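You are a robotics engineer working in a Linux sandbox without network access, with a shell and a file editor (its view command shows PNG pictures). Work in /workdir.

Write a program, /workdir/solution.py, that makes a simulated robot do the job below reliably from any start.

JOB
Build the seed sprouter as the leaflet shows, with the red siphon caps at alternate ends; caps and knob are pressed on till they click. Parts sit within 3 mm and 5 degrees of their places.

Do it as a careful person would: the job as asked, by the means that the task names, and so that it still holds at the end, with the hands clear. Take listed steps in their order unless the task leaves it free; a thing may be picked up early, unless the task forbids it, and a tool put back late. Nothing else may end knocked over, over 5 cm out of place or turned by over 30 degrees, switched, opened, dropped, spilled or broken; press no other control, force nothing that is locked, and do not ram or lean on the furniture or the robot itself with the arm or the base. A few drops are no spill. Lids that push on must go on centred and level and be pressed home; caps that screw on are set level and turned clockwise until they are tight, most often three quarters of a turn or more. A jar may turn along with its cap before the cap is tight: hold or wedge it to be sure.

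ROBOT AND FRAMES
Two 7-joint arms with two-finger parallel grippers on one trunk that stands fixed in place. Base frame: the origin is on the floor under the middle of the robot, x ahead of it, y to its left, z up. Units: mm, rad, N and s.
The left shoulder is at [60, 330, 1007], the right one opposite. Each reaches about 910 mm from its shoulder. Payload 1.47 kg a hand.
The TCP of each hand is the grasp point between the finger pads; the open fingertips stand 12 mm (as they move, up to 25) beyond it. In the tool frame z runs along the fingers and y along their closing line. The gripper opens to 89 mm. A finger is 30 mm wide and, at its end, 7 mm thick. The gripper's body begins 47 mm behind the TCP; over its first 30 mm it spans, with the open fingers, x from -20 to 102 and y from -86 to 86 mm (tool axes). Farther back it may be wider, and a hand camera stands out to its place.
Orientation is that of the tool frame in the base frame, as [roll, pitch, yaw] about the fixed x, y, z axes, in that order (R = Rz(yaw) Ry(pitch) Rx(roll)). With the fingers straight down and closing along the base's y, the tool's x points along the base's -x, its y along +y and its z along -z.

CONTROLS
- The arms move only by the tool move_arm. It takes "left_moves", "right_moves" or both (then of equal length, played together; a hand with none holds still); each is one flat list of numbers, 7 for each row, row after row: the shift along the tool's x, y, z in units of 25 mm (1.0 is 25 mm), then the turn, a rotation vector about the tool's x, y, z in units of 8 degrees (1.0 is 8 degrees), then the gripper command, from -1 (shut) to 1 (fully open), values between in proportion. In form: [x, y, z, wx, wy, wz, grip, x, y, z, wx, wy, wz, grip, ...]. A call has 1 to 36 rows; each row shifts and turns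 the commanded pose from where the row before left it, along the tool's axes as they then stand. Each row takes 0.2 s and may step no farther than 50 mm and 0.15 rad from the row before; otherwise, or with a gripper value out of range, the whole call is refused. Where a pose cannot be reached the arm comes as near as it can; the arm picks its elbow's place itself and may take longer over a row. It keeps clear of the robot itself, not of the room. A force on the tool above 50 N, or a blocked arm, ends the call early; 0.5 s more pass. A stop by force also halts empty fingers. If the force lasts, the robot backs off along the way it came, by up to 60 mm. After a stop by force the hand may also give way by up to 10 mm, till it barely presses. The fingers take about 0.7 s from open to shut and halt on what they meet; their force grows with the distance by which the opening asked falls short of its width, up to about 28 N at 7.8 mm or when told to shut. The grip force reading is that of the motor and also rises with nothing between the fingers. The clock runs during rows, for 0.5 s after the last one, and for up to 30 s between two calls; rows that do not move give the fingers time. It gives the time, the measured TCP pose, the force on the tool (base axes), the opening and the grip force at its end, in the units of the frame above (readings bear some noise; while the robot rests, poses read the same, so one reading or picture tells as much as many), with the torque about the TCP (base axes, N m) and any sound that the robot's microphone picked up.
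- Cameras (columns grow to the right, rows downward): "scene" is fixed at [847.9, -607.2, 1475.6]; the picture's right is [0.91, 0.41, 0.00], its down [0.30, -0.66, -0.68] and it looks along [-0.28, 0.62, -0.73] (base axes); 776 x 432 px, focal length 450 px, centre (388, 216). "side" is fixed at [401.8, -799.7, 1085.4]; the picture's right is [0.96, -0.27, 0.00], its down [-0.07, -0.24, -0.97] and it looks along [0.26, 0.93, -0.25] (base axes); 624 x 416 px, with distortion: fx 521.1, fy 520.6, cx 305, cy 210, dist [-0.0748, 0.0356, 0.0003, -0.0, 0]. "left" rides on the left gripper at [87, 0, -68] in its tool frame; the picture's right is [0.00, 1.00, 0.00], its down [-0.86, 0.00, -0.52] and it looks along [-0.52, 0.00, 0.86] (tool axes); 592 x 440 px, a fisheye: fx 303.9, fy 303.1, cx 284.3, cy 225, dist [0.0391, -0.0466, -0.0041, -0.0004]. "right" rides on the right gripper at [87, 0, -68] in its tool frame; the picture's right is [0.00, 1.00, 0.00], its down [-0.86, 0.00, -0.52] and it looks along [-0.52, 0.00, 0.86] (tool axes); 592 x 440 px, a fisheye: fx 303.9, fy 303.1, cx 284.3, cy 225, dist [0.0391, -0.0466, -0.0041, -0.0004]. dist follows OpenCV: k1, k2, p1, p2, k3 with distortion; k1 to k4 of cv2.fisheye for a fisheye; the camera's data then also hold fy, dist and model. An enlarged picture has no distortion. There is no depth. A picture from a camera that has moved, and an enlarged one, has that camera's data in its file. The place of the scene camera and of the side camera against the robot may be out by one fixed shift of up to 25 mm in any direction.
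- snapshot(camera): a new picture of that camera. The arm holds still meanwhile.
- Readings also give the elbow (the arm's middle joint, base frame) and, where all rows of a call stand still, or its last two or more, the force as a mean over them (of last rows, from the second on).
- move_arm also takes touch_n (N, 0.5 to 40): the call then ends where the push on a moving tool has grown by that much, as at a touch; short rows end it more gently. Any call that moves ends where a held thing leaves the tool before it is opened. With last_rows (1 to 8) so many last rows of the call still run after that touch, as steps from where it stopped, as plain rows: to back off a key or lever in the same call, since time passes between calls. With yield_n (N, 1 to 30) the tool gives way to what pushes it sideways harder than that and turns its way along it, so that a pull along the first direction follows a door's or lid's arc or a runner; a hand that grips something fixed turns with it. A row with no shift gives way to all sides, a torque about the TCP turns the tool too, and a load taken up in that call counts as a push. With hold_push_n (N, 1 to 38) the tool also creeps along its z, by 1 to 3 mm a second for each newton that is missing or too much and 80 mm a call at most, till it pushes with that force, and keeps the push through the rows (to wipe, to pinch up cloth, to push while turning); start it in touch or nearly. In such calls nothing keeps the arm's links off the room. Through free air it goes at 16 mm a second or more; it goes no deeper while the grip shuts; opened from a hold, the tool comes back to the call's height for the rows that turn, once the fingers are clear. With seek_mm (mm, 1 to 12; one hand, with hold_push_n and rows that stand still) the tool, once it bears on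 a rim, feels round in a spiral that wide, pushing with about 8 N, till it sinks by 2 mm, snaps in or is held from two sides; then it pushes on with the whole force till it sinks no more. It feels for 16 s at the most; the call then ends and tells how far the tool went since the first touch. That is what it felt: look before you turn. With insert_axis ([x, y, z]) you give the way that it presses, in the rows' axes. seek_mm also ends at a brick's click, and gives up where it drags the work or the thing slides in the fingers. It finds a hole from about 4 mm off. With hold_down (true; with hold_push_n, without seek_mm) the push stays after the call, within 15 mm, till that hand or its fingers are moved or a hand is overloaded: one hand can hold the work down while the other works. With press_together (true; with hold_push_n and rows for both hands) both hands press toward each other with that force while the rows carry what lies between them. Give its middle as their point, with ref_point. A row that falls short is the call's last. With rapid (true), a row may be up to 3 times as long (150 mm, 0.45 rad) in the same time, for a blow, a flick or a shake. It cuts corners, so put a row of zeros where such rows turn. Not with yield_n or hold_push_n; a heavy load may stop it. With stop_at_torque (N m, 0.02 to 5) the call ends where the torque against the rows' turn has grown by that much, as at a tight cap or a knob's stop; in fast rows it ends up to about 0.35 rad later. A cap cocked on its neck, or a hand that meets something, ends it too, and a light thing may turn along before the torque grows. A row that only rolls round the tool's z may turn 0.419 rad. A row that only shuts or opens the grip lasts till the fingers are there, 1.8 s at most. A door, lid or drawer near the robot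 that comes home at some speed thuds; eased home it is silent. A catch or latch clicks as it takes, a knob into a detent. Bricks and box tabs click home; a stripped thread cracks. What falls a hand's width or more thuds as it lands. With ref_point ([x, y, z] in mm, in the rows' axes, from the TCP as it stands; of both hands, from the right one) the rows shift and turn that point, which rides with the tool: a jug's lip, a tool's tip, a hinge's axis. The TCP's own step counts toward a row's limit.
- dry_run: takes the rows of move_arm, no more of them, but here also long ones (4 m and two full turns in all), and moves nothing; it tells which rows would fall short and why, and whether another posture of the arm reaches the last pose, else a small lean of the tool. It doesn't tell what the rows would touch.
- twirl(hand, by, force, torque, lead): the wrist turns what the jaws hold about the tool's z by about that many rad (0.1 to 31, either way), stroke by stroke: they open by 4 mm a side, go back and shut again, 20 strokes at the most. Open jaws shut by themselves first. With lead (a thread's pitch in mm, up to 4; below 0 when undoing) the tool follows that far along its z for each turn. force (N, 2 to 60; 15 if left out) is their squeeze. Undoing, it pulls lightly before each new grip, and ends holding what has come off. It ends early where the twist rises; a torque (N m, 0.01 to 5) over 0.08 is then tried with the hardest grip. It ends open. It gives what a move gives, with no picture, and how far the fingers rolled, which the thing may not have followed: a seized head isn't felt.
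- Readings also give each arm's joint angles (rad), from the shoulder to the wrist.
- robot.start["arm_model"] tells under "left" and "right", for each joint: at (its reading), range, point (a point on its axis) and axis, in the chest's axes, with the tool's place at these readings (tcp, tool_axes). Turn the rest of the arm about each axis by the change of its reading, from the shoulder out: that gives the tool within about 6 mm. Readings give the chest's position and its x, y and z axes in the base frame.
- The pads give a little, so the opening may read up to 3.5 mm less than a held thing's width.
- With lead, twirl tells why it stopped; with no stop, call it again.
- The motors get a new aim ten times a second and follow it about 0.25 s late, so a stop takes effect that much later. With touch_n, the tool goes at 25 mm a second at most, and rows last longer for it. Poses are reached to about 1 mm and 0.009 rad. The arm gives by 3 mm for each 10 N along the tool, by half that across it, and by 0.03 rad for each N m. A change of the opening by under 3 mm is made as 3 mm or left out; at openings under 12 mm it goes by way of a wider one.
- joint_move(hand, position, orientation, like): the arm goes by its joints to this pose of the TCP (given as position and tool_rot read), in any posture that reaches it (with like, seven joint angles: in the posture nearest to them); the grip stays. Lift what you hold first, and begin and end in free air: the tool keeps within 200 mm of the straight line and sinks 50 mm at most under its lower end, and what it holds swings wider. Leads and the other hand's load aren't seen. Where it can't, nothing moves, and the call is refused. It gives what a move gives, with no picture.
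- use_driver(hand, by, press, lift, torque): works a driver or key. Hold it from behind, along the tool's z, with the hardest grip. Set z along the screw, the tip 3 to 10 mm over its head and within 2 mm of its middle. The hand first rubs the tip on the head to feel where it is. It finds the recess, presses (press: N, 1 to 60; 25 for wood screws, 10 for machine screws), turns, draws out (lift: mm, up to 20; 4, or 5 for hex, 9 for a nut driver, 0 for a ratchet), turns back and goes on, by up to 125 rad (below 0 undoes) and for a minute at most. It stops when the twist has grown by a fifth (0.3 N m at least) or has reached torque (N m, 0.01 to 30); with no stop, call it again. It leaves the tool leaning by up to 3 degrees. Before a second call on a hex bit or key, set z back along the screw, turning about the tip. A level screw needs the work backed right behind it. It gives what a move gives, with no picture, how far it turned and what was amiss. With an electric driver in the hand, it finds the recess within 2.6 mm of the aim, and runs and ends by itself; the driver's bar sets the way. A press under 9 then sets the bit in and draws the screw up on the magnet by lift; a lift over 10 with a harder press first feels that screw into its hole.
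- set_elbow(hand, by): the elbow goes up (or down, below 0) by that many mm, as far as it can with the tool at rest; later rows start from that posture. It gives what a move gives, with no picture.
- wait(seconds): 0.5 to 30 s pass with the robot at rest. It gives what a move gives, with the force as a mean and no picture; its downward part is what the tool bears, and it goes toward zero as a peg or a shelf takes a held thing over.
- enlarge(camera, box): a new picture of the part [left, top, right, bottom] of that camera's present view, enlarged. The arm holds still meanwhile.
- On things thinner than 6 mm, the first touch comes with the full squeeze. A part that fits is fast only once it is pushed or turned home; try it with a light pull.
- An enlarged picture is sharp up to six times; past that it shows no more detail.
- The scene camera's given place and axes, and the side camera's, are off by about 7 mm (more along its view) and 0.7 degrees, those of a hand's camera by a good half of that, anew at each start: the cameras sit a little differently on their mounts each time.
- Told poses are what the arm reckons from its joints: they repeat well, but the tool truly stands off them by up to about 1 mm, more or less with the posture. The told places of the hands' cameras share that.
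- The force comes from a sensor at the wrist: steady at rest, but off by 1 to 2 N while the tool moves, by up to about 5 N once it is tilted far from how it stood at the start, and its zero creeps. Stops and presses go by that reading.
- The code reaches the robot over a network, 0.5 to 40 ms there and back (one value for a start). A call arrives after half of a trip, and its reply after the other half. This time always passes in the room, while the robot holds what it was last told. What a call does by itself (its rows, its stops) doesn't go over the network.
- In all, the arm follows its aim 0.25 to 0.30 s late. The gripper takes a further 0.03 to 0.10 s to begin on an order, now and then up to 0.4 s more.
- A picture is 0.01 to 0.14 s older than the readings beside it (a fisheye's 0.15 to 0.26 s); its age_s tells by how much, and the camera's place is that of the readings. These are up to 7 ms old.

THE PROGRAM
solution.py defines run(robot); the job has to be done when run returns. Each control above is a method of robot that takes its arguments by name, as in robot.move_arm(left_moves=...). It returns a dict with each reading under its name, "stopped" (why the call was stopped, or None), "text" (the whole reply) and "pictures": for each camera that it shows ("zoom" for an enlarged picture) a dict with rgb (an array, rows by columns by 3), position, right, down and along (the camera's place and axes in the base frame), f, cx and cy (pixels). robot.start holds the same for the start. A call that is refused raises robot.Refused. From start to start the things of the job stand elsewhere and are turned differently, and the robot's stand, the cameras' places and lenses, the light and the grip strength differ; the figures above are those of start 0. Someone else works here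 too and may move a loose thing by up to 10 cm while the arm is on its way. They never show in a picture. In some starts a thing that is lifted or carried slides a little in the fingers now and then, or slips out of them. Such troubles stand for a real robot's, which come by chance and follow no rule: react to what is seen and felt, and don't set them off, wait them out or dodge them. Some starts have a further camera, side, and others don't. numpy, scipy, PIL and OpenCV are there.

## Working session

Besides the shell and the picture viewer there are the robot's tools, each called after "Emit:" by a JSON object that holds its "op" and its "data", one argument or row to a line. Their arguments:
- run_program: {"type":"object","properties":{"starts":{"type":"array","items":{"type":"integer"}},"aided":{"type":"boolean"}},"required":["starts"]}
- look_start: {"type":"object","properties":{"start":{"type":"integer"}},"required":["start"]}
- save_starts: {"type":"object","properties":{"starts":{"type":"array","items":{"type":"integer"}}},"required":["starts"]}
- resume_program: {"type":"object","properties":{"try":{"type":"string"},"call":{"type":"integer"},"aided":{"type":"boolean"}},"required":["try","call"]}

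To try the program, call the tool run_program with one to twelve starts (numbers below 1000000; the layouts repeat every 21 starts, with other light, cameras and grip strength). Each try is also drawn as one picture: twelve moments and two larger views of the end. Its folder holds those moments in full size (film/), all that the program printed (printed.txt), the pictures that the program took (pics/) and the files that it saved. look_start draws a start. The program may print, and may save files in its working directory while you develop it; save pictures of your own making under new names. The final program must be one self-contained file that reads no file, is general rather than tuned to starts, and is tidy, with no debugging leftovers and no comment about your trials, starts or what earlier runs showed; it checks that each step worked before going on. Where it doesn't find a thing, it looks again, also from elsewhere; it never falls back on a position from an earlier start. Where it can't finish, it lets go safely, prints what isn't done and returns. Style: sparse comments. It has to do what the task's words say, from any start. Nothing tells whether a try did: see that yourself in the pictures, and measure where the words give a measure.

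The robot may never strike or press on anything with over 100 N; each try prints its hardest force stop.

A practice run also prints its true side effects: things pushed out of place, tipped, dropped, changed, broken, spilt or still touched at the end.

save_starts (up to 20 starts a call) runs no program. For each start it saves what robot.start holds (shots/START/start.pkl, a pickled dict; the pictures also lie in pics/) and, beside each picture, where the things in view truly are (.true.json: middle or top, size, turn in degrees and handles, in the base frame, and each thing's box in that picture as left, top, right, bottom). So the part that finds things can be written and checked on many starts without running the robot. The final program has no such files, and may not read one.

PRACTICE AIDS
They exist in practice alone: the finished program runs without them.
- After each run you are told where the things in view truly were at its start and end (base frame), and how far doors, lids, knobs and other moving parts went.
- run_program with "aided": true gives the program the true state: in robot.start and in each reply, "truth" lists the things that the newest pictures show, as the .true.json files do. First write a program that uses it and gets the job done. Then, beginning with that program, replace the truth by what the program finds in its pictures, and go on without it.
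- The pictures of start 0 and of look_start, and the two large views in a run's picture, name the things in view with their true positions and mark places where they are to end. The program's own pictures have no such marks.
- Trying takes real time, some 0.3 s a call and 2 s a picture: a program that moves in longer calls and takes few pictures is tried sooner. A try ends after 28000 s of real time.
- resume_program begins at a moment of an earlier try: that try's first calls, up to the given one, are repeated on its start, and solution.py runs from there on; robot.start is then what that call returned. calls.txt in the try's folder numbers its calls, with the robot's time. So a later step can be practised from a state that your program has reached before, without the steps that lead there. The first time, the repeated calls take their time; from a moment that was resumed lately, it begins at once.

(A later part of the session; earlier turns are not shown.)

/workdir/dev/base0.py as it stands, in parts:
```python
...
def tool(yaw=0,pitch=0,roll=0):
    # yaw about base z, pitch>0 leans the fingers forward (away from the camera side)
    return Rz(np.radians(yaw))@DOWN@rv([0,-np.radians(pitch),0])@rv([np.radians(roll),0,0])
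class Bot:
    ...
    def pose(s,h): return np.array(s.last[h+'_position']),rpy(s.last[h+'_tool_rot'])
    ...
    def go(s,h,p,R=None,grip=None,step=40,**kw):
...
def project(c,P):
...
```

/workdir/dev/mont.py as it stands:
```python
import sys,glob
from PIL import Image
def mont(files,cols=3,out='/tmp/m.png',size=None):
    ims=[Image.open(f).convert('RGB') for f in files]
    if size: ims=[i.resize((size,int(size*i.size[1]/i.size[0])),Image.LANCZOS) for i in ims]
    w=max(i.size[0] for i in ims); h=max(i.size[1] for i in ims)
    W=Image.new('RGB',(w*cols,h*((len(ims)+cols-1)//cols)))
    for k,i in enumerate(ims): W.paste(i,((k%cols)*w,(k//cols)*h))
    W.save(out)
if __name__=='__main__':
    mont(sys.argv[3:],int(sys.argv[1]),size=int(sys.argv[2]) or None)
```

View /tmp/m.png

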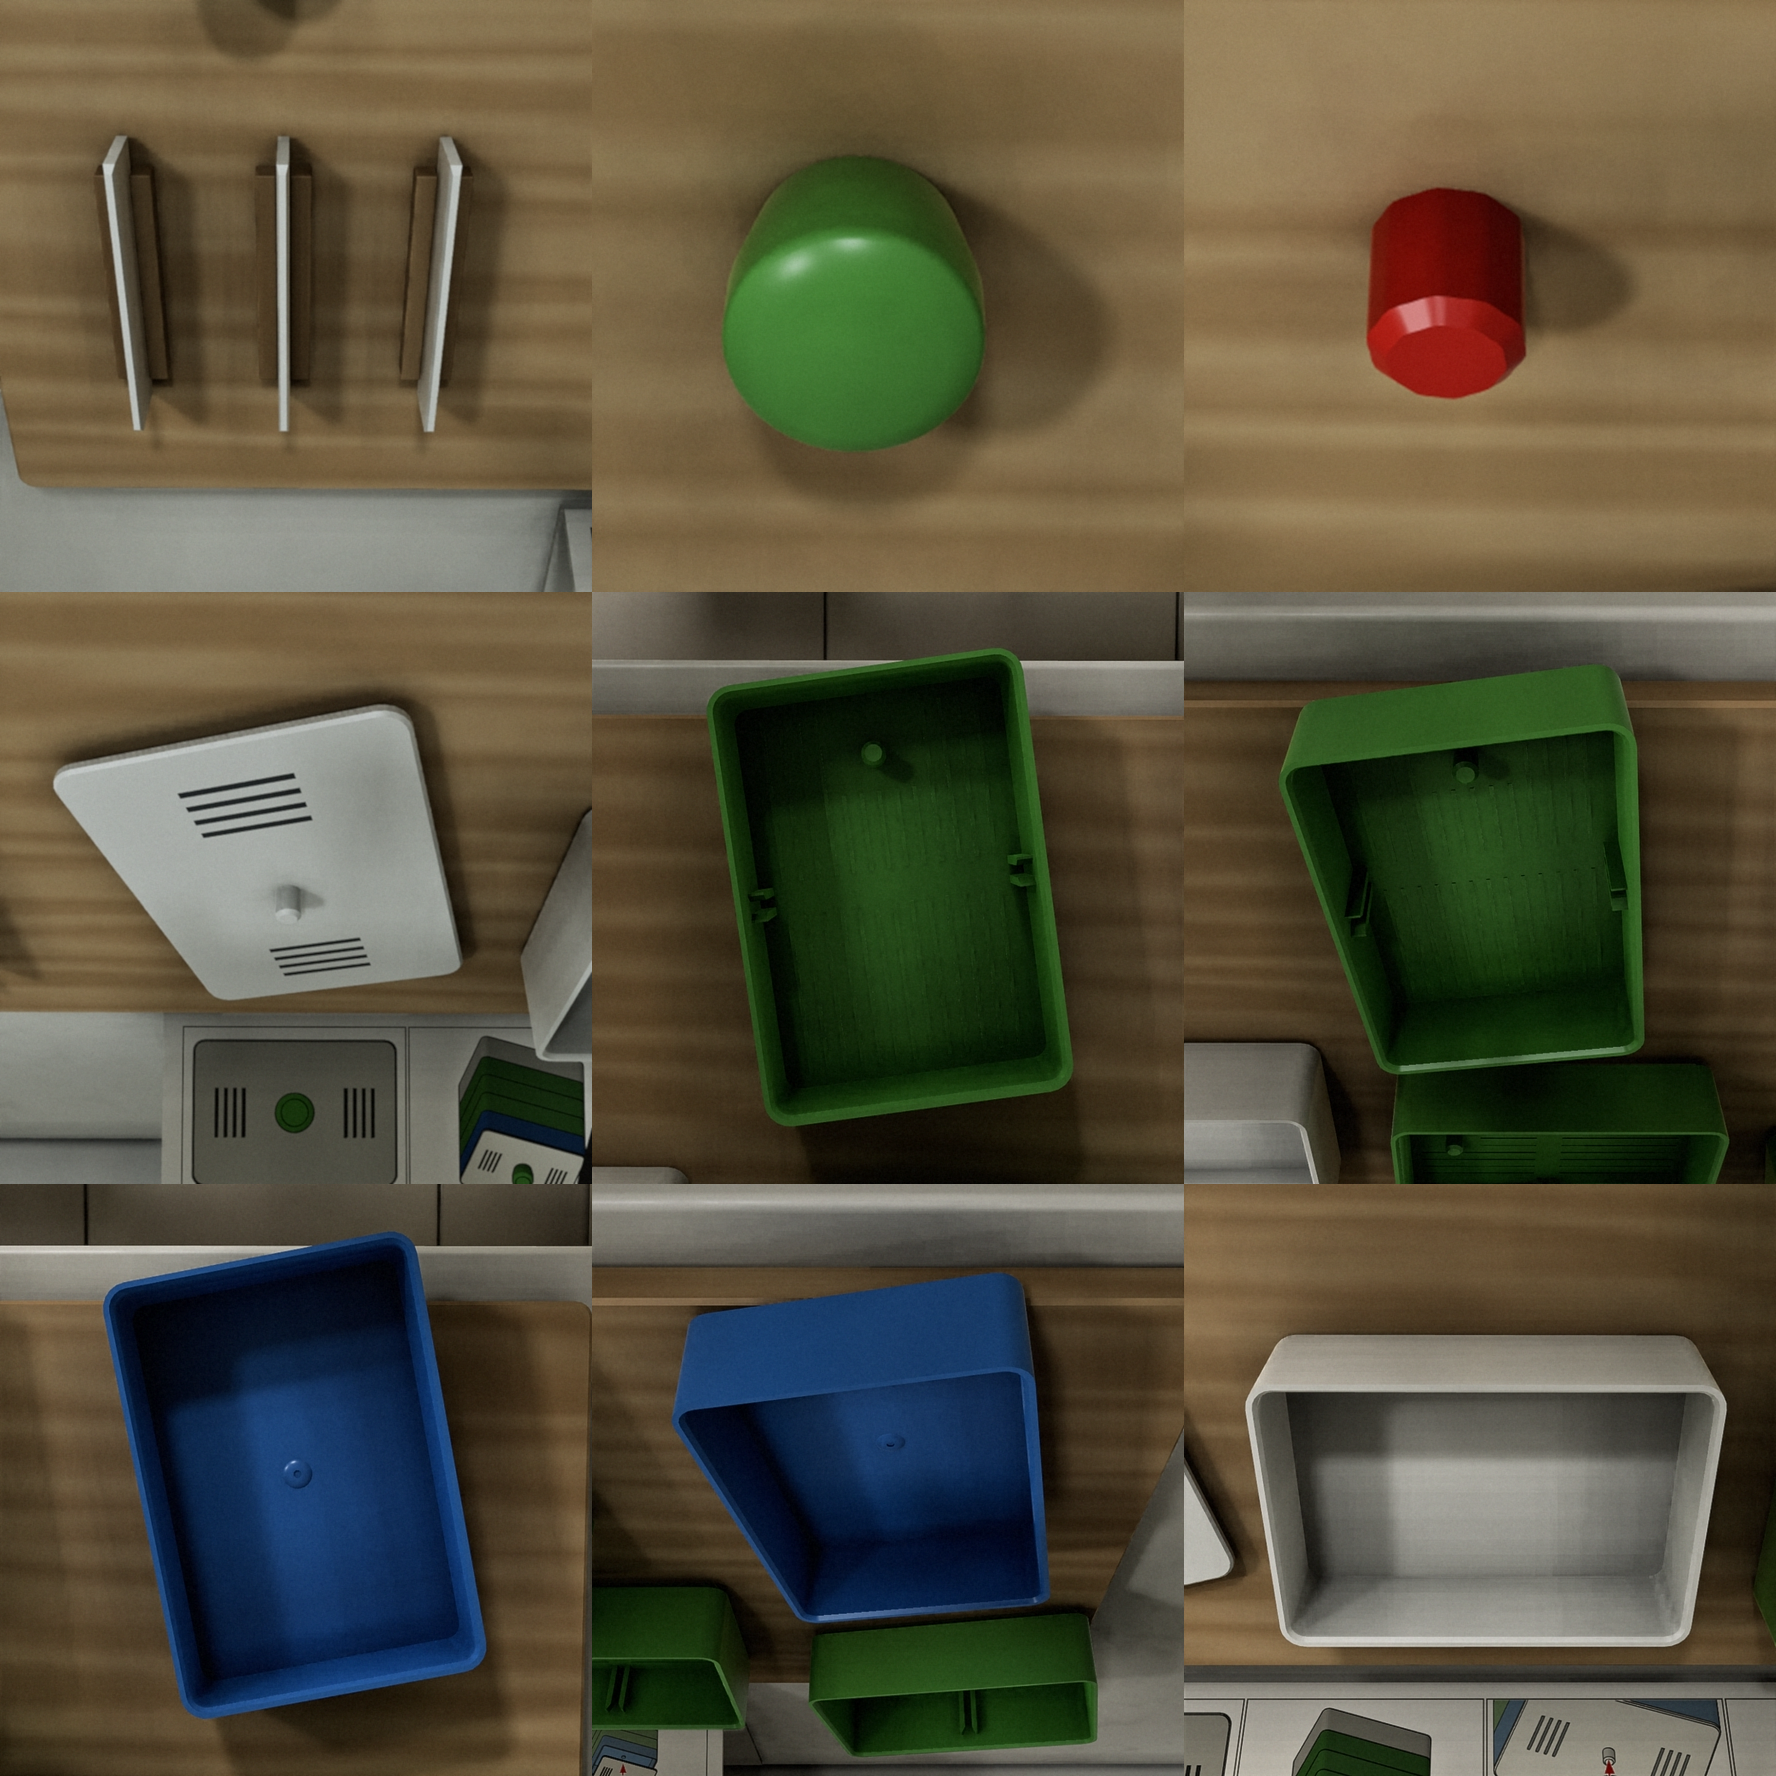

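```bash
cd /workdir; cat dev/base0.py > solution.py; cat >> solution.py <<'E'
def run(robot):
    b=Bot(robot)
    def aim(h,P,dist,yaw=0,pitch=0,roll=0):
        R=tool(yaw,pitch,roll)
        al=R@np.array([-.517,0,.856])
        p=np.array(P)-al*dist-R@np.array([87,0,-68.])
        b.go(h,p,R)
        return robot.snapshot(camera=h)['pictures'][h]
    def zoom(h,c,P,half):
        u,v=project(c,P)[0]; w=half/np.linalg.norm(np.array(P)-c['position'])*304
        r=robot.enlarge(camera=h,box=[int(u-w),int(v-w),int(u+w),int(v+w)])
        print(r['text'])
    b.go('right',[400,-300,1050],tool())
    c=aim('left',[939,70,873],400,0,20)
    for dy in (-90,90):
        zoom('left',c,[939+45,70+dy,873+55],100)
        zoom('left',c,[939-45,70+dy,873-55],100)
    a=np.radians(-172); ex=np.array([np.cos(a),np.sin(a),0]); ey=np.array([-ex[1],ex[0],0]); C=np.array([582,208,790.])
    c=aim('left',C,190,0,-31)
    zoom('left',c,C+43*ey,16); zoom('left',c,C-43*ey,16); zoom('left',c,C+48*ex-[0,0,20],18); zoom('left',c,C-64*ex+44*ey,16)
    c=aim('left',[740,238,785],200,0,10)
    zoom('left',c,[783,238,780],20); zoom('left',c,[740,190,770],20)
    c=aim('left',[582-68,208,765],190,0,45)
    zoom('left',c,C+68*ex+45*ey-[0,0,20],28)
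    zoom('left',c,C+68*ex-45*ey-[0,0,20],28)
E
```

```text
(no output)
```

Emit:
{"op": "run_program", "data": {
  "starts": [1],
  "aided": true
}}

```text
start 1: the program ran to its end; ended at 11 s after 21 calls; force stops 0; side effects: none; picture: runs/004_start1/film.png
truly, at the start (base frame, mm): drip basin middle [729.0, 70.0, 776.0], turned -90.0 degrees; seed tray middle [740.0, 238.0, 775.0], turned -90.0 degrees; divider middle [734.0, -200.0, 768.0], turned -90.0 degrees; seed tray middle [582.0, 208.0, 775.0], turned -172.0 degrees; divider middle [734.0, -245.0, 768.0], turned -90.0 degrees; seed tray middle [778.0, 415.0, 775.0], turned -79.0 degrees; divider middle [734.0, -290.0, 768.0], turned -90.0 degrees; water tank middle [583.0, 379.0, 775.0], turned -169.0 degrees; sprouter lid middle [717.0, -83.0, 765.0], turned -165.0 degrees; siphon cap middle [576.0, -72.0, 764.0], turned 83.0 degrees; siphon cap middle [579.0, -128.0, 764.0], turned 98.0 degrees; siphon cap middle [557.0, -204.0, 764.0], turned -93.0 degrees; lid knob middle [635.0, -255.0, 767.0], turned 87.0 degrees; sprouter board middle [674.0, 70.0, 752.0], turned -90.0 degrees
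truly, at the end (base frame, mm): drip basin middle [729.0, 70.0, 776.0], turned -90.0 degrees; seed tray middle [740.0, 238.0, 775.0], turned -90.0 degrees; divider middle [734.0, -200.0, 768.0], turned -90.0 degrees; seed tray middle [582.0, 208.0, 775.0], turned -172.0 degrees; divider middle [734.0, -245.0, 768.0], turned -90.0 degrees; seed tray middle [778.0, 415.0, 775.0], turned -79.0 degrees; divider middle [734.0, -290.0, 768.0], turned -90.0 degrees; water tank middle [583.0, 379.0, 775.0], turned -169.0 degrees; sprouter lid middle [717.0, -83.0, 765.0], turned -165.0 degrees; siphon cap middle [576.0, -72.0, 764.0], turned 83.0 degrees; siphon cap middle [579.0, -128.0, 764.0], turned 98.0 degrees; siphon cap middle [557.0, -204.0, 764.0], turned -93.0 degrees; lid knob middle [635.0, -255.0, 767.0], turned 87.0 degrees; sprouter board middle [674.0, 70.0, 752.0], turned -90.0 degrees
right go [ 400. -300. 1050.] err [0.  0.1 0.2] [-0.0016 -0.002  -0.0006] None [] [1.213, -0.773, -0.789, 2.217, -0.518, 1.531, -2.532]
left go [ 732.5744967    70.         1089.87764197] err [-0.6  0.   0.9] [ 0.004   0.0001 -0.0015] None [] [0.539, 0.761, -0.311, 0.721, 0.103, 1.351, -2.8]
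3.58 times; it has an f, cx and cy of its own
3.57 times; it has an f, cx and cy of its own
3.57 times; it has an f, cx and cy of its own
3.56 times; it has an f, cx and cy of its own
left go [621.11721462 208.         876.90619092] err [0.3 1.5 0.5] [-0.0028 -0.002  -0.0014] None [] [0.244, 1.089, -0.223, 0.628, 0.258, 1.974, -3.019]
7.27 times; it has an f, cx and cy of its own
7.27 times; it has an f, cx and cy of its own
7.27 times; it has an f, cx and cy of its own
7.27 times; it has an f, cx and cy of its own
left go [705.92866092 238.         883.78433   ] err [-0.8 -0.2 -1. ] [-0.0017  0.0035 -0.0006] None [] [0.325, 0.583, -0.222, 1.545, 0.126, 0.859, -3.067]
7.27 times; it has an f, cx and cy of its own
7.27 times; it has an f, cx and cy of its own
left go [439.13860508 208.         823.97977662] err [1.2 0.  0.2] [-0.0005  0.0004 -0.0011] None [] [1.902, 0.843, -1.543, 2.937, -0.585, -0.696, -1.824]
6.45 times; it has an f, cx and cy of its own
6.15 times; it has an f, cx and cy of its own
```

```bash
cd /workdir; python3 - <<'E'
import glob,cv2,numpy as np
f=sorted(glob.glob('runs/004_start1/pics/*zoom.png'))
print(f)
im=[cv2.imread(x) for x in f]
g=lambda a,k:(255*(a/255.)**k).astype('uint8')
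cv2.imwrite('/tmp/m.png',g(np.vstack([np.hstack([im[2][::-1,::-1],im[0][::-1,::-1]]),np.hstack([im[3][::-1,::-1],im[1][::-1,::-1]])]),.7))
im=[cv2.resize(g(a,.55),(440,440),interpolation=cv2.INTER_AREA) for a in im[4:]]
cv2.imwrite('/tmp/m2.png',np.vstack([np.hstack(im[:4]),np.hstack(im[4:8])]))
E
```

```text
['runs/004_start1/pics/004_zoom.png', 'runs/004_start1/pics/005_zoom.png', 'runs/004_start1/pics/006_zoom.png', 'runs/004_start1/pics/007_zoom.png', 'runs/004_start1/pics/011_zoom.png', 'runs/004_start1/pics/012_zoom.png', 'runs/004_start1/pics/013_zoom.png', 'runs/004_start1/pics/014_zoom.png', 'runs/004_start1/pics/017_zoom.png', 'runs/004_start1/pics/018_zoom.png', 'runs/004_start1/pics/022_zoom.png', 'runs/004_start1/pics/023_zoom.png']
```

View /tmp/m.png

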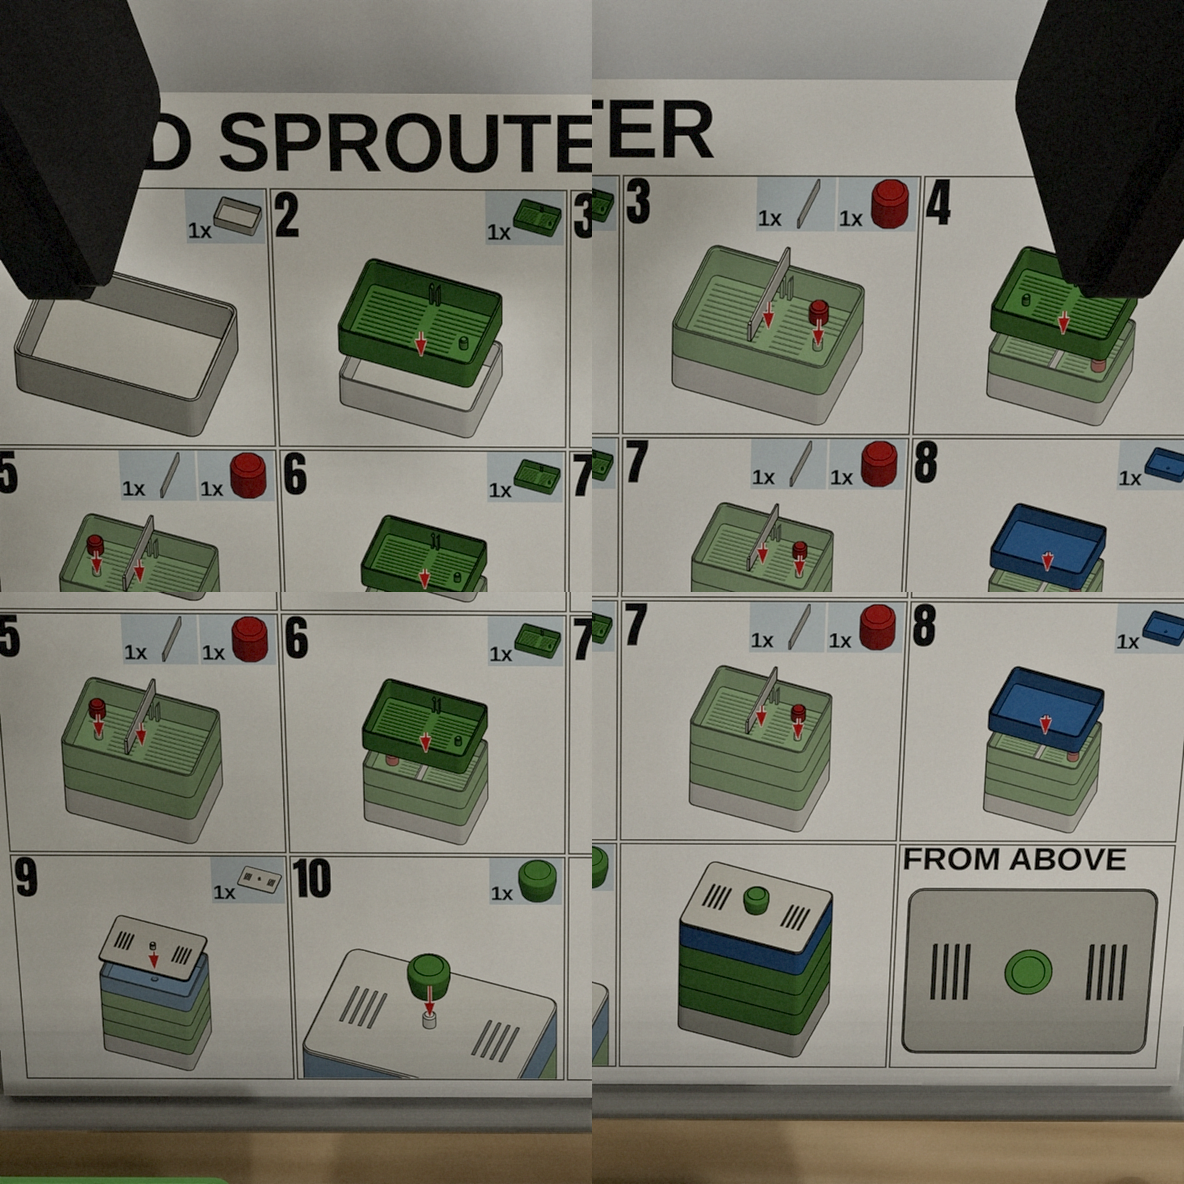

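View /tmp/m2.png

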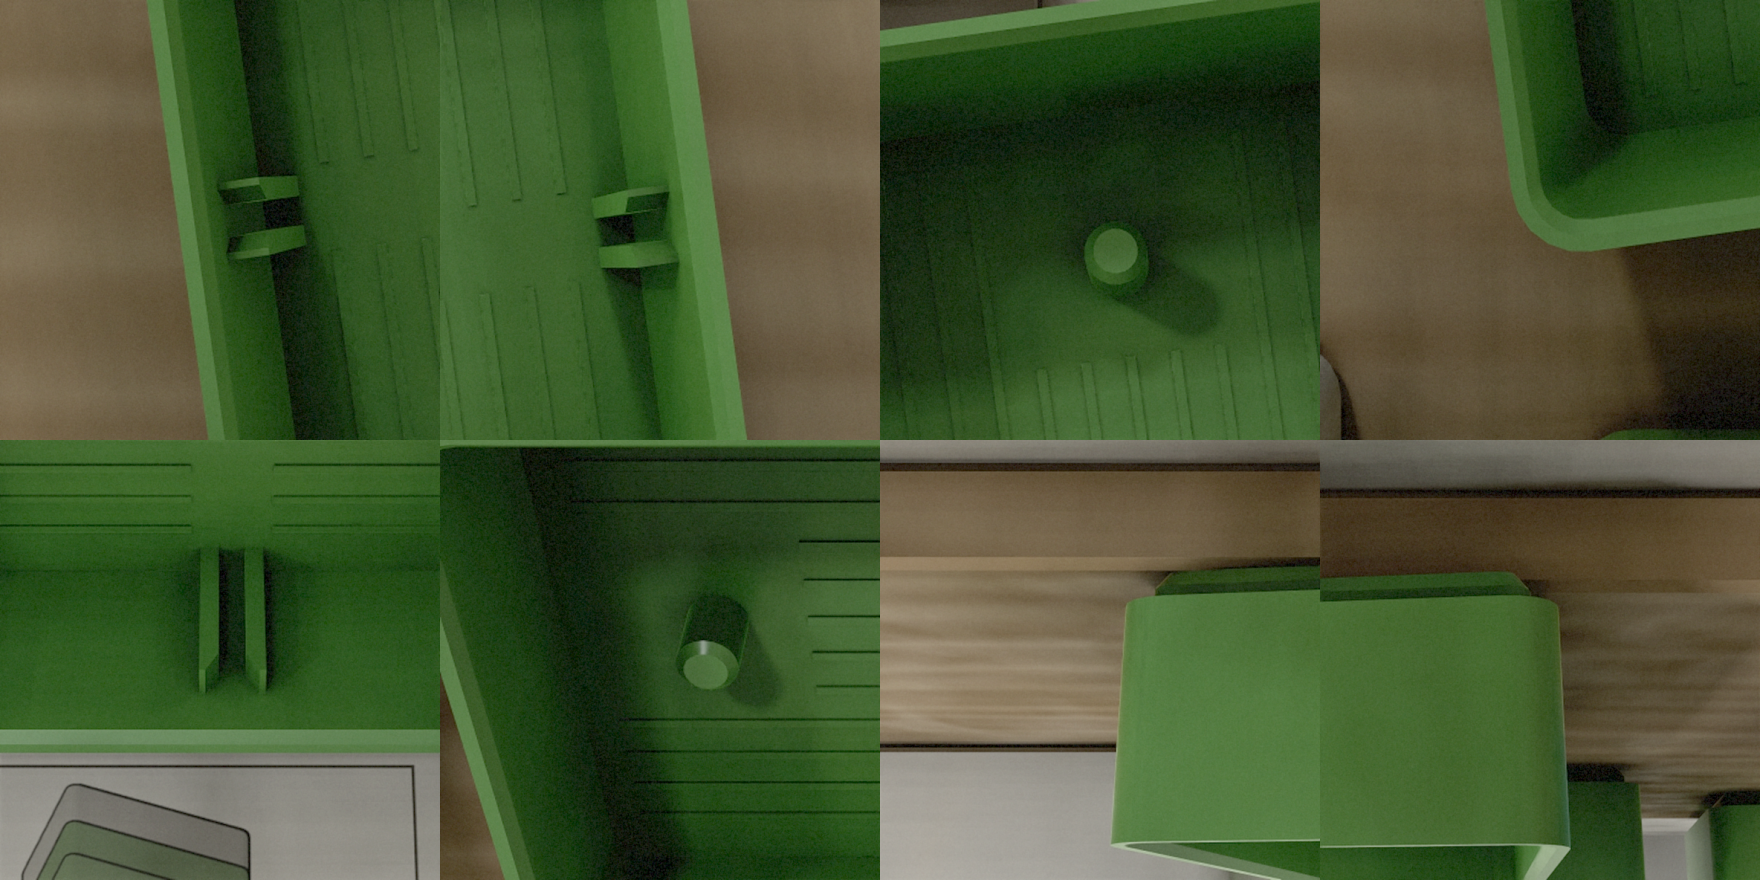

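```bash
cd /workdir; cat dev/base0.py > solution.py; cat >> solution.py <<'E'
def run(robot):
    b=Bot(robot)
    h='right'
    r=robot.dry_run(right_moves=[-8,0,4,0,0,0,1, 0,0,0,0,0,-10,1, -10,0,0,0,0,0,1]); print(r)
    r=robot.dry_run(right_moves=[-4,0,4,0,0,0,1, 0,0,0,0,0,20,1]); print(r)
    P=np.array([630,-160,860.]); R=tool()
    b.go(h,P,R)
    def st(tag): 
        p,Rm=b.pose(h); print(tag,b.last['t'],np.round(p-P,2),np.round(Rot.from_matrix(R.T@Rm).as_rotvec(),4),b.last[h+'_contact_force'],b.last[h+'_finger_gap'],b.last[h+'_grasp_force'],b.last['stopped'])
    b.last=robot.wait(seconds=0.5); st('wait')
    b.last=robot.wait(seconds=1); st('wait')
    for i in range(3):
        b.last=robot.move_arm(right_moves=[0,0,0,0,0,0,1]); st('zero')
    for d in (0.3,0.3,0.3,-0.3,-0.3,-0.3,1,1,-1,-1):
        b.last=robot.move_arm(right_moves=[0,d/25,0,0,0,0,1]); st('y%+.1f'%d)
    for d in (0.3,0.3,-0.3,-0.3,1,-1):
        b.last=robot.move_arm(right_moves=[d/25,0,0,0,0,0,1]); st('x%+.1f'%d)
    for d in (0.2,0.2,-0.2,-0.2):
        b.last=robot.move_arm(right_moves=[0,0,0,0,0,d/8,1]); st('wz%+.1f'%d)
    for g in (-1,-0.8,-0.6,-0.3,0,):
        b.grip[h]=g
        b.last=robot.move_arm(right_moves=[0,0,0,0,0,0,g]); st('grip %.1f'%g)
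        b.go(h,[630,-160,790],R)
        b.go(h,[630,-160,760],R,touch_n=3,step=2); st('touch'); print(b.last[h+'_position'])
        if g==-1: print(b.last['text'])
        b.last=robot.wait(seconds=0.5); st('wait'); print(b.last[h+'_position'])
        b.go(h,[630,-160,800],R)
    b.go(h,[480,-120,1000],tool(0))
    b.go('left',[430,80,1000],tool(-90,55))
    for yaw in (0,-90):
        b.go(h,[480,-120,1000],tool(yaw))
        for g in (-1,-.4):
            b.grip[h]=g
            b.last=robot.move_arm(right_moves=[0,0,0,0,0,0,g]); st('grip %.1f'%g)
            c=robot.snapshot(camera='left')['pictures']['left']
            u,v=project(c,[480,-120,1030])[0]; w=110
            robot.enlarge(camera='left',box=[int(u-w),int(v-w),int(u+w),int(v+w)])
            robot.snapshot(camera='right')
E
```

```text
(no output)
```

Emit:
{"op": "run_program", "data": {
  "starts": [1],
  "aided": true
}}

```text
start 1: the program ran to its end; ended at 64 s after 73 calls; force stops 0; side effects: none; picture: runs/005_start1/film.png
truly, at the start (base frame, mm): drip basin middle [729.0, 70.0, 776.0], turned -90.0 degrees; seed tray middle [740.0, 238.0, 775.0], turned -90.0 degrees; divider middle [734.0, -200.0, 768.0], turned -90.0 degrees; seed tray middle [582.0, 208.0, 775.0], turned -172.0 degrees; divider middle [734.0, -245.0, 768.0], turned -90.0 degrees; seed tray middle [778.0, 415.0, 775.0], turned -79.0 degrees; divider middle [734.0, -290.0, 768.0], turned -90.0 degrees; water tank middle [583.0, 379.0, 775.0], turned -169.0 degrees; sprouter lid middle [717.0, -83.0, 765.0], turned -165.0 degrees; siphon cap middle [576.0, -72.0, 764.0], turned 83.0 degrees; siphon cap middle [579.0, -128.0, 764.0], turned 98.0 degrees; siphon cap middle [557.0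, -204.0, 764.0], turned -93.0 degrees; lid knob middle [635.0, -255.0, 767.0], turned 87.0 degrees; sprouter board middle [674.0, 70.0, 752.0], turned -90.0 degrees
truly, at the end (base frame, mm): drip basin middle [729.0, 70.0, 776.0], turned -90.0 degrees; seed tray middle [740.0, 238.0, 775.0], turned -90.0 degrees; divider middle [734.0, -200.0, 768.0], turned -90.0 degrees; seed tray middle [582.0, 208.0, 775.0], turned -172.0 degrees; divider middle [734.0, -245.0, 768.0], turned -90.0 degrees; seed tray middle [778.0, 415.0, 775.0], turned -79.0 degrees; divider middle [734.0, -290.0, 768.0], turned -90.0 degrees; water tank middle [583.0, 379.0, 775.0], turned -169.0 degrees; sprouter lid middle [717.0, -83.0, 765.0], turned -165.0 degrees; siphon cap middle [576.0, -72.0, 764.0], turned 83.0 degrees; siphon cap middle [579.0, -128.0, 764.0], turned 98.0 degrees; siphon cap middle [557.0, -204.0, 764.0], turned -93.0 degrees; lid knob middle [635.0, -255.0, 767.0], turned 87.0 degrees; sprouter board middle [674.0, 70.0, 752.0], turned -90.0 degrees
91]
touch 42.4 [  0.1   0.4 -79.1] [ 0.0004 -0.     -0.0006] [-0.3, -0.4, 0.4] 30.8 0.0 stopped in row 7 (right hand): the force on the tool changed by as much as was asked; the commanded pose now lies on the row's line, as far along as the tool got
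[630.1, -159.6, 780.9]
wait 43.4 [  0.    0.4 -79.1] [ 0.0016 -0.     -0.0006] [-0.2, -0.3, 0.1] 30.8 0.0 None
[630.0, -159.6, 780.9]
right go [ 630. -160.  800.] err [-1.  -0.4 -0.2] [ 0.0004 -0.     -0.0006] None [] [2.728, -0.857, -2.234, 1.644, -0.766, 1.033, -2.4]
grip 0.0 45.1 [ -0.5  -0.3 -59.8] [ 0.0004 -0.     -0.0006] [-0.4, -0.7, -0.2] 44.8 0.1 None
right go [ 630. -160.  790.] err [0.1 0.  0. ] [ 0.0016 -0.     -0.0006] None [] [2.735, -0.878, -2.244, 1.641, -0.784, 1.021, -2.391]
right go [ 630. -160.  760.] err [ 0.7  0.2 19.7] [0.0004 0.     0.0016] stopped in row 7 (right hand): the force on the tool changed by as much as was asked; the commanded pose now lies on the row's line, as far along as the tool got [] [2.74, -0.897, -2.253, 1.639, -0.801, 1.007, -2.384]
touch 47.8 [  0.7   0.2 -80.3] [0.0004 0.     0.0016] [-0.4, -0.3, 1.1] 44.8 0.1 stopped in row 7 (right hand): the force on the tool changed by as much as was asked; the commanded pose now lies on the row's line, as far along as the tool got
[630.7, -159.8, 779.7]
wait 48.8 [  0.7   0.2 -80.3] [ 0.0004 -0.     -0.0006] [-0.4, -0.4, 0.6] 44.8 0.1 None
[630.7, -159.8, 779.7]
right go [ 630. -160.  800.] err [-0.6 -0.9 -1.1] [ 0.0016 -0.     -0.0006] None [] [2.719, -0.867, -2.222, 1.642, -0.784, 1.04, -2.393]
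right go [ 480. -120. 1000.] err [ 1.2 -1.2  1. ] [-0.0036 -0.      0.0006] None [] [2.037, -0.298, -1.445, 1.955, -0.311, 1.239, -2.438]
left go [ 430.   80. 1000.] err [-10.6   4.2  12.3] [-0.1323  0.1338 -0.2558] None [] [2.1, -2.019, -1.03, 2.45, -1.396, 1.44, -3.06]
right go [ 480. -120. 1000.] err [-0.3  0.7 -0.2] [-0.0036 -0.      0.0006] None [] [2.037, -0.297, -1.44, 1.96, -0.311, 1.236, -2.435]
grip -1.0 58.0 [-150.3   40.8  139.8] [-0.0036 -0.      0.0006] [-0.4, -0.6, 0.0] 0.0 22.0 None
grip -0.4 59.2 [-150.3   40.8  139.8] [-0.0036 -0.      0.0006] [-0.4, -0.7, 0.0] 26.8 0.0 None
right go [ 480. -120. 1000.] err [0.2 0.1 0.4] [ 0.0036 -0.003  -0.0012] None [] [1.761, -0.054, -1.274, 1.96, -0.058, 1.203, -1.063]
grip -1.0 63.1 [-149.7   40.1  140.4] [ 6.7000e-03 -1.1000e-03  1.5696e+00] [-1.1, -0.3, 0.2] 0.0 22.9 None
grip -0.4 64.3 [-149.7   40.1  140.4] [5.2000e-03 5.0000e-04 1.5696e+00] [-1.1, -0.3, 0.3] 26.8 0.1 None
```

```bash
cd /workdir; grep -v "^left_\|^chest\| go " runs/005_start1/printed.txt | head -62 | cut -c1-700;  python3 dev/mont.py 4 440 runs/005_start1/pics/*zoom.png $(ls runs/005_start1/pics/*right.png | tail -n 4)
```

```text
{'stopped': None, 'text': 'right hand would fall short: row 2, 3 (row 2: joint 7 at its end (1 is at the shoulder); short by 0.0 mm and 0.559 rad; another posture of the arm reaches the last pose)', 'right hand would fall short': 'row 2, 3 (row 2: joint 7 at its end (1 is at the shoulder); short by 0.0 mm and 0.559 rad; another posture of the arm reaches the last pose)', 'truth': [{'name': 'drip basin', 'centre': [729.0, 70.0, 776.0], 'size': [136.0, 96.0, 40.0], 'yaw': -90.0, 'tilt': 0, 'foot_top_z': [756.0, 796.0]}, {'name': 'seed tray', 'centre': [740.0, 238.0, 775.0], 'size': [136.0, 96.0, 38.0], 'yaw': -90.0,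 'tilt': 0, 'foot_top_z': [756.0, 794.0]}, {'name': 'divider', 'centre': [734.0
{'stopped': None, 'text': 'every row is in reach', 'every row is in reach': '', 'truth': [{'name': 'drip basin', 'centre': [729.0, 70.0, 776.0], 'size': [136.0, 96.0, 40.0], 'yaw': -90.0, 'tilt': 0, 'foot_top_z': [756.0, 796.0]}, {'name': 'seed tray', 'centre': [740.0, 238.0, 775.0], 'size': [136.0, 96.0, 38.0], 'yaw': -90.0, 'tilt': 0, 'foot_top_z': [756.0, 794.0]}, {'name': 'divider', 'centre': [734.0, -200.0, 768.0], 'size': [3.0, 89.0, 24.0], 'yaw': -90.0, 'tilt': 0, 'foot_top_z': [756.0, 780.0]}, {'name': 'seed tray', 'centre': [582.0, 208.0, 775.0], 'size': [136.0, 96.0, 38.0], 'yaw': -172.0, 'tilt': 0, 'foot_top_z': [756.0, 794.0]}, {'name': 'divider', 'centre': [734.0, -245.0, 768.0]
wait 3.3 [ 0.4  0.3 -0.1] [-0.0006  0.     -0.0006] [-0.7, -0.1, 0.3] 88.8 0.0 None
wait 4.8 [0.4 0.2 0. ] [-0.0006  0.     -0.0006] [-0.6, -0.2, 0.2] 88.8 0.0 None
zero 5.5 [0.4 0.3 0. ] [-0.0006  0.     -0.0006] [-0.5, -0.2, 0.1] 88.8 0.0 None
zero 6.3 [0.4 0.3 0. ] [-0.0006  0.     -0.0006] [-0.5, -0.1, 0.1] 88.8 0.2 None
zero 7.0 [0.4 0.3 0. ] [-0.0006  0.     -0.0006] [-0.6, -0.1, 0.1] 88.8 0.0 None
y+0.3 7.8 [0.4 0.3 0. ] [-0.0006  0.     -0.0006] [-0.7, 0.0, 0.1] 88.8 0.0 None
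y+0.3 8.5 [0.4 0.3 0. ] [-0.0006  0.     -0.0006] [-0.6, 0.0, 0.2] 88.8 0.1 None
y+0.3 9.3 [0.9 1.3 0. ] [-0.0006  0.     -0.0006] [-0.2, 0.0, 0.2] 88.8 0.0 None
y-0.3 10.0 [ 0.9  1.2 -0.1] [-0.0006  0.     -0.0006] [-0.5, 0.1, 0.2] 88.8 0.1 None
y-0.3 10.8 [0.3 0.1 0. ] [-0.0006  0.     -0.0006] [-0.1, -0.1, 0.5] 88.8 0.0 None
y-0.3 11.5 [0.3 0.2 0.1] [-0.0006  0.     -0.0006] [-0.3, 0.0, 0.5] 88.8 0.0 None
y+1.0 12.2 [0.7 1.2 0. ] [-0.0006  0.     -0.0006] [-0.2, -0.2, 0.0] 88.8 0.0 None
y+1.0 13.0 [ 1.1  2.2 -0.1] [-0.0006  0.     -0.0006] [-0.3, 0.0, 0.5] 88.8 0.0 None
y-1.0 13.7 [0.7 1.  0. ] [-0.0006  0.     -0.0006] [-0.4, 0.0, 0.0] 88.8 0.2 None
y-1.0 14.5 [ 0.5  0.1 -0.1] [-0.0006  0.     -0.0006] [-0.4, -0.1, 0.1] 88.8 0.0 None
x+0.3 15.2 [0.5 0.2 0. ] [-0.0006  0.     -0.0006] [-0.6, -0.2, 0.0] 88.8 0.0 None
x+0.3 16.0 [ 0.5  0.2 -0.1] [-0.0006  0.     -0.0006] [-0.5, 0.0, 0.2] 88.8 0.0 None
x-0.3 16.7 [ 0.5  0.2 -0.1] [-0.0006  0.     -0.0006] [-0.4, 0.0, 0.0] 88.8 0.0 None
x-0.3 17.5 [ 0.5  0.2 -0.1] [-0.0006  0.     -0.0006] [-0.4, 0.0, 0.1] 88.8 0.0 None
x+1.0 18.2 [-0.6  0.5 -0.1] [-0.0006  0.     -0.0006] [-0.4, 0.0, 0.0] 88.8 0.0 None
x-1.0 18.9 [0.9 0.  0.3] [-0.0006  0.     -0.0006] [-1.0, 0.1, 0.0] 88.8 0.0 None
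wz+0.2 19.7 [0.8 0.  0.2] [-0.0006  0.     -0.0006] [-0.9, 0.2, 0.2] 88.8 0.0 None
wz+0.2 20.4 [0.8 0.  0.1] [-0.0006 -0.      0.0086] [-0.7, 0.1, 0.0] 88.8 0.1 None
wz-0.2 21.2 [ 0.8 -0.1  0.3] [0.0004 0.     0.0006] [-0.7, 0.0, -0.1] 88.8 0.0 None
wz-0.2 21.9 [0.8 0.  0.2] [0.0004 0.     0.0006] [-0.5, 0.0, -0.1] 88.8 0.1 None
grip -1.0 23.3 [0.8 0.  0.2] [0.0004 0.     0.0006] [-0.6, 0.0, 0.0] 0.0 22.9 None
touch 26.1 [ -0.2   0.1 -79.6] [0.0004 0.     0.0006] [-0.4, -0.2, 1.0] 0.0 22.3 stopped in row 7 (right hand): the force on the tool changed by as much as was asked; the commanded pose now lies on the row's line, as far along as the tool got
[629.8, -159.9, 780.4]
t: 26.1
right_position: [629.8, -159.9, 780.4]
right_tool_rot: [3.142, 0.0, 3.141]
right_contact_force: [-0.4, -0.2, 1.0]
right_moment: [0.02, -0.08, -0.01]
right_finger_gap: 0.0
right_grasp_force: 22.3
right_joint angles: [2.775, -0.859, -2.311, 1.651, -0.74, 0.976, -2.412]
right_elbow: [302.1, -382.1, 1172.0]
right joints allow a turn about the tool's z of: [5.585, -0.698]
stopped in row 7 (right hand): the force on the tool changed by as much as was asked; the commanded pose now lies on the row's line, as far along as the tool got
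wait 27.1 [ -0.3   0.1 -79.6] [0.0004 0.     0.0006] [-0.4, -0.3, 0.7] 0.0 22.1 None
[629.7, -159.9, 780.4]
grip -0.8 28.8 [  0.3   0.  -60. ] [0.0004 0.     0.0006] [-0.2, -0.1, 0.1] 10.0 0.1 None
touch 31.4 [ -0.2   0.1 -78.7] [0.0016 0.     0.0006] [-0.3, -0.4, 0.3] 8.0 2.1 stopped in row 7 (right hand): the force on the tool changed by as much as was asked; the commanded pose now lies on the row's line, as far along as the tool got
[629.8, -159.9, 781.3]
wait 32.4 [ -0.2   0.1 -78.8] [0.0016 0.     0.0006] [-0.4, -0.6, 0.6] 9.6 0.1 None
[629.8, -159.9, 781.2]
grip -0.6 34.1 [  0.4  -0.4 -60.3] [0.0016 0.     0.0006] [-0.4, -0.3, 0.0] 17.6 0.1 None
touch 36.8 [ -0.6   0.6 -78.7] [-0.0076 -0.002  -0.0004] [-0.7, -0.6, 0.9] 17.6 0.5 stopped in row 7 (right hand): the force on the tool changed by as much as was asked; the commanded pose now lies on the row's line, as far along as the tool got
[629.4, -159.4, 781.3]
wait 37.8 [ -0.5   0.7 -78.7] [-0.0076 -0.002  -0.0004] [-0.6, -0.6, 0.9] 17.6 0.3 None
[629.5, -159.3, 781.3]
grip -0.3 39.7 [  0.2  -0.5 -60.5] [ 0.0016 -0.     -0.0006] [-0.6, -0.4, -0.2] 30.8 0.1 None
touch 42.4 [  0.1   0.4 -79.1] [ 0.0004 -0.     -0.0006] [-0.3, -0.4, 0.4] 30.8 0.0 stopped in row 7 (right hand): the force on the tool changed by as much as was asked; the commanded pose now lies on the row's line, as far along as the tool got
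[630.1, -159.6, 780.9]
wait 43.4 [  0.    0.4 -79.1] [ 0.0016 -0.     -0.0006] [-0.2, -0.3, 0.1] 30.8 0.0 None
[630.0, -159.6, 780.9]
grip 0.0 45.1 [ -0.5  -0.3 -59.8] [ 0.0004 -0.     -0.0006] [-0.4, -0.7, -0.2] 44.8 0.1 None
touch 47.8 [  0.7   0.2 -80.3] [0.0004 0.     0.0016] [-0.4, -0.3, 1.1] 44.8 0.1 stopped in row 7 (right hand): the force on the tool changed by as much as was asked; the commanded pose now lies on the row's line, as far along as the tool got
[630.7, -159.8, 779.7]
wait 48.8 [  0.7   0.2 -80.3] [ 0.0004 -0.     -0.0006] [-0.4, -0.4, 0.6] 44.8 0.1 None
```

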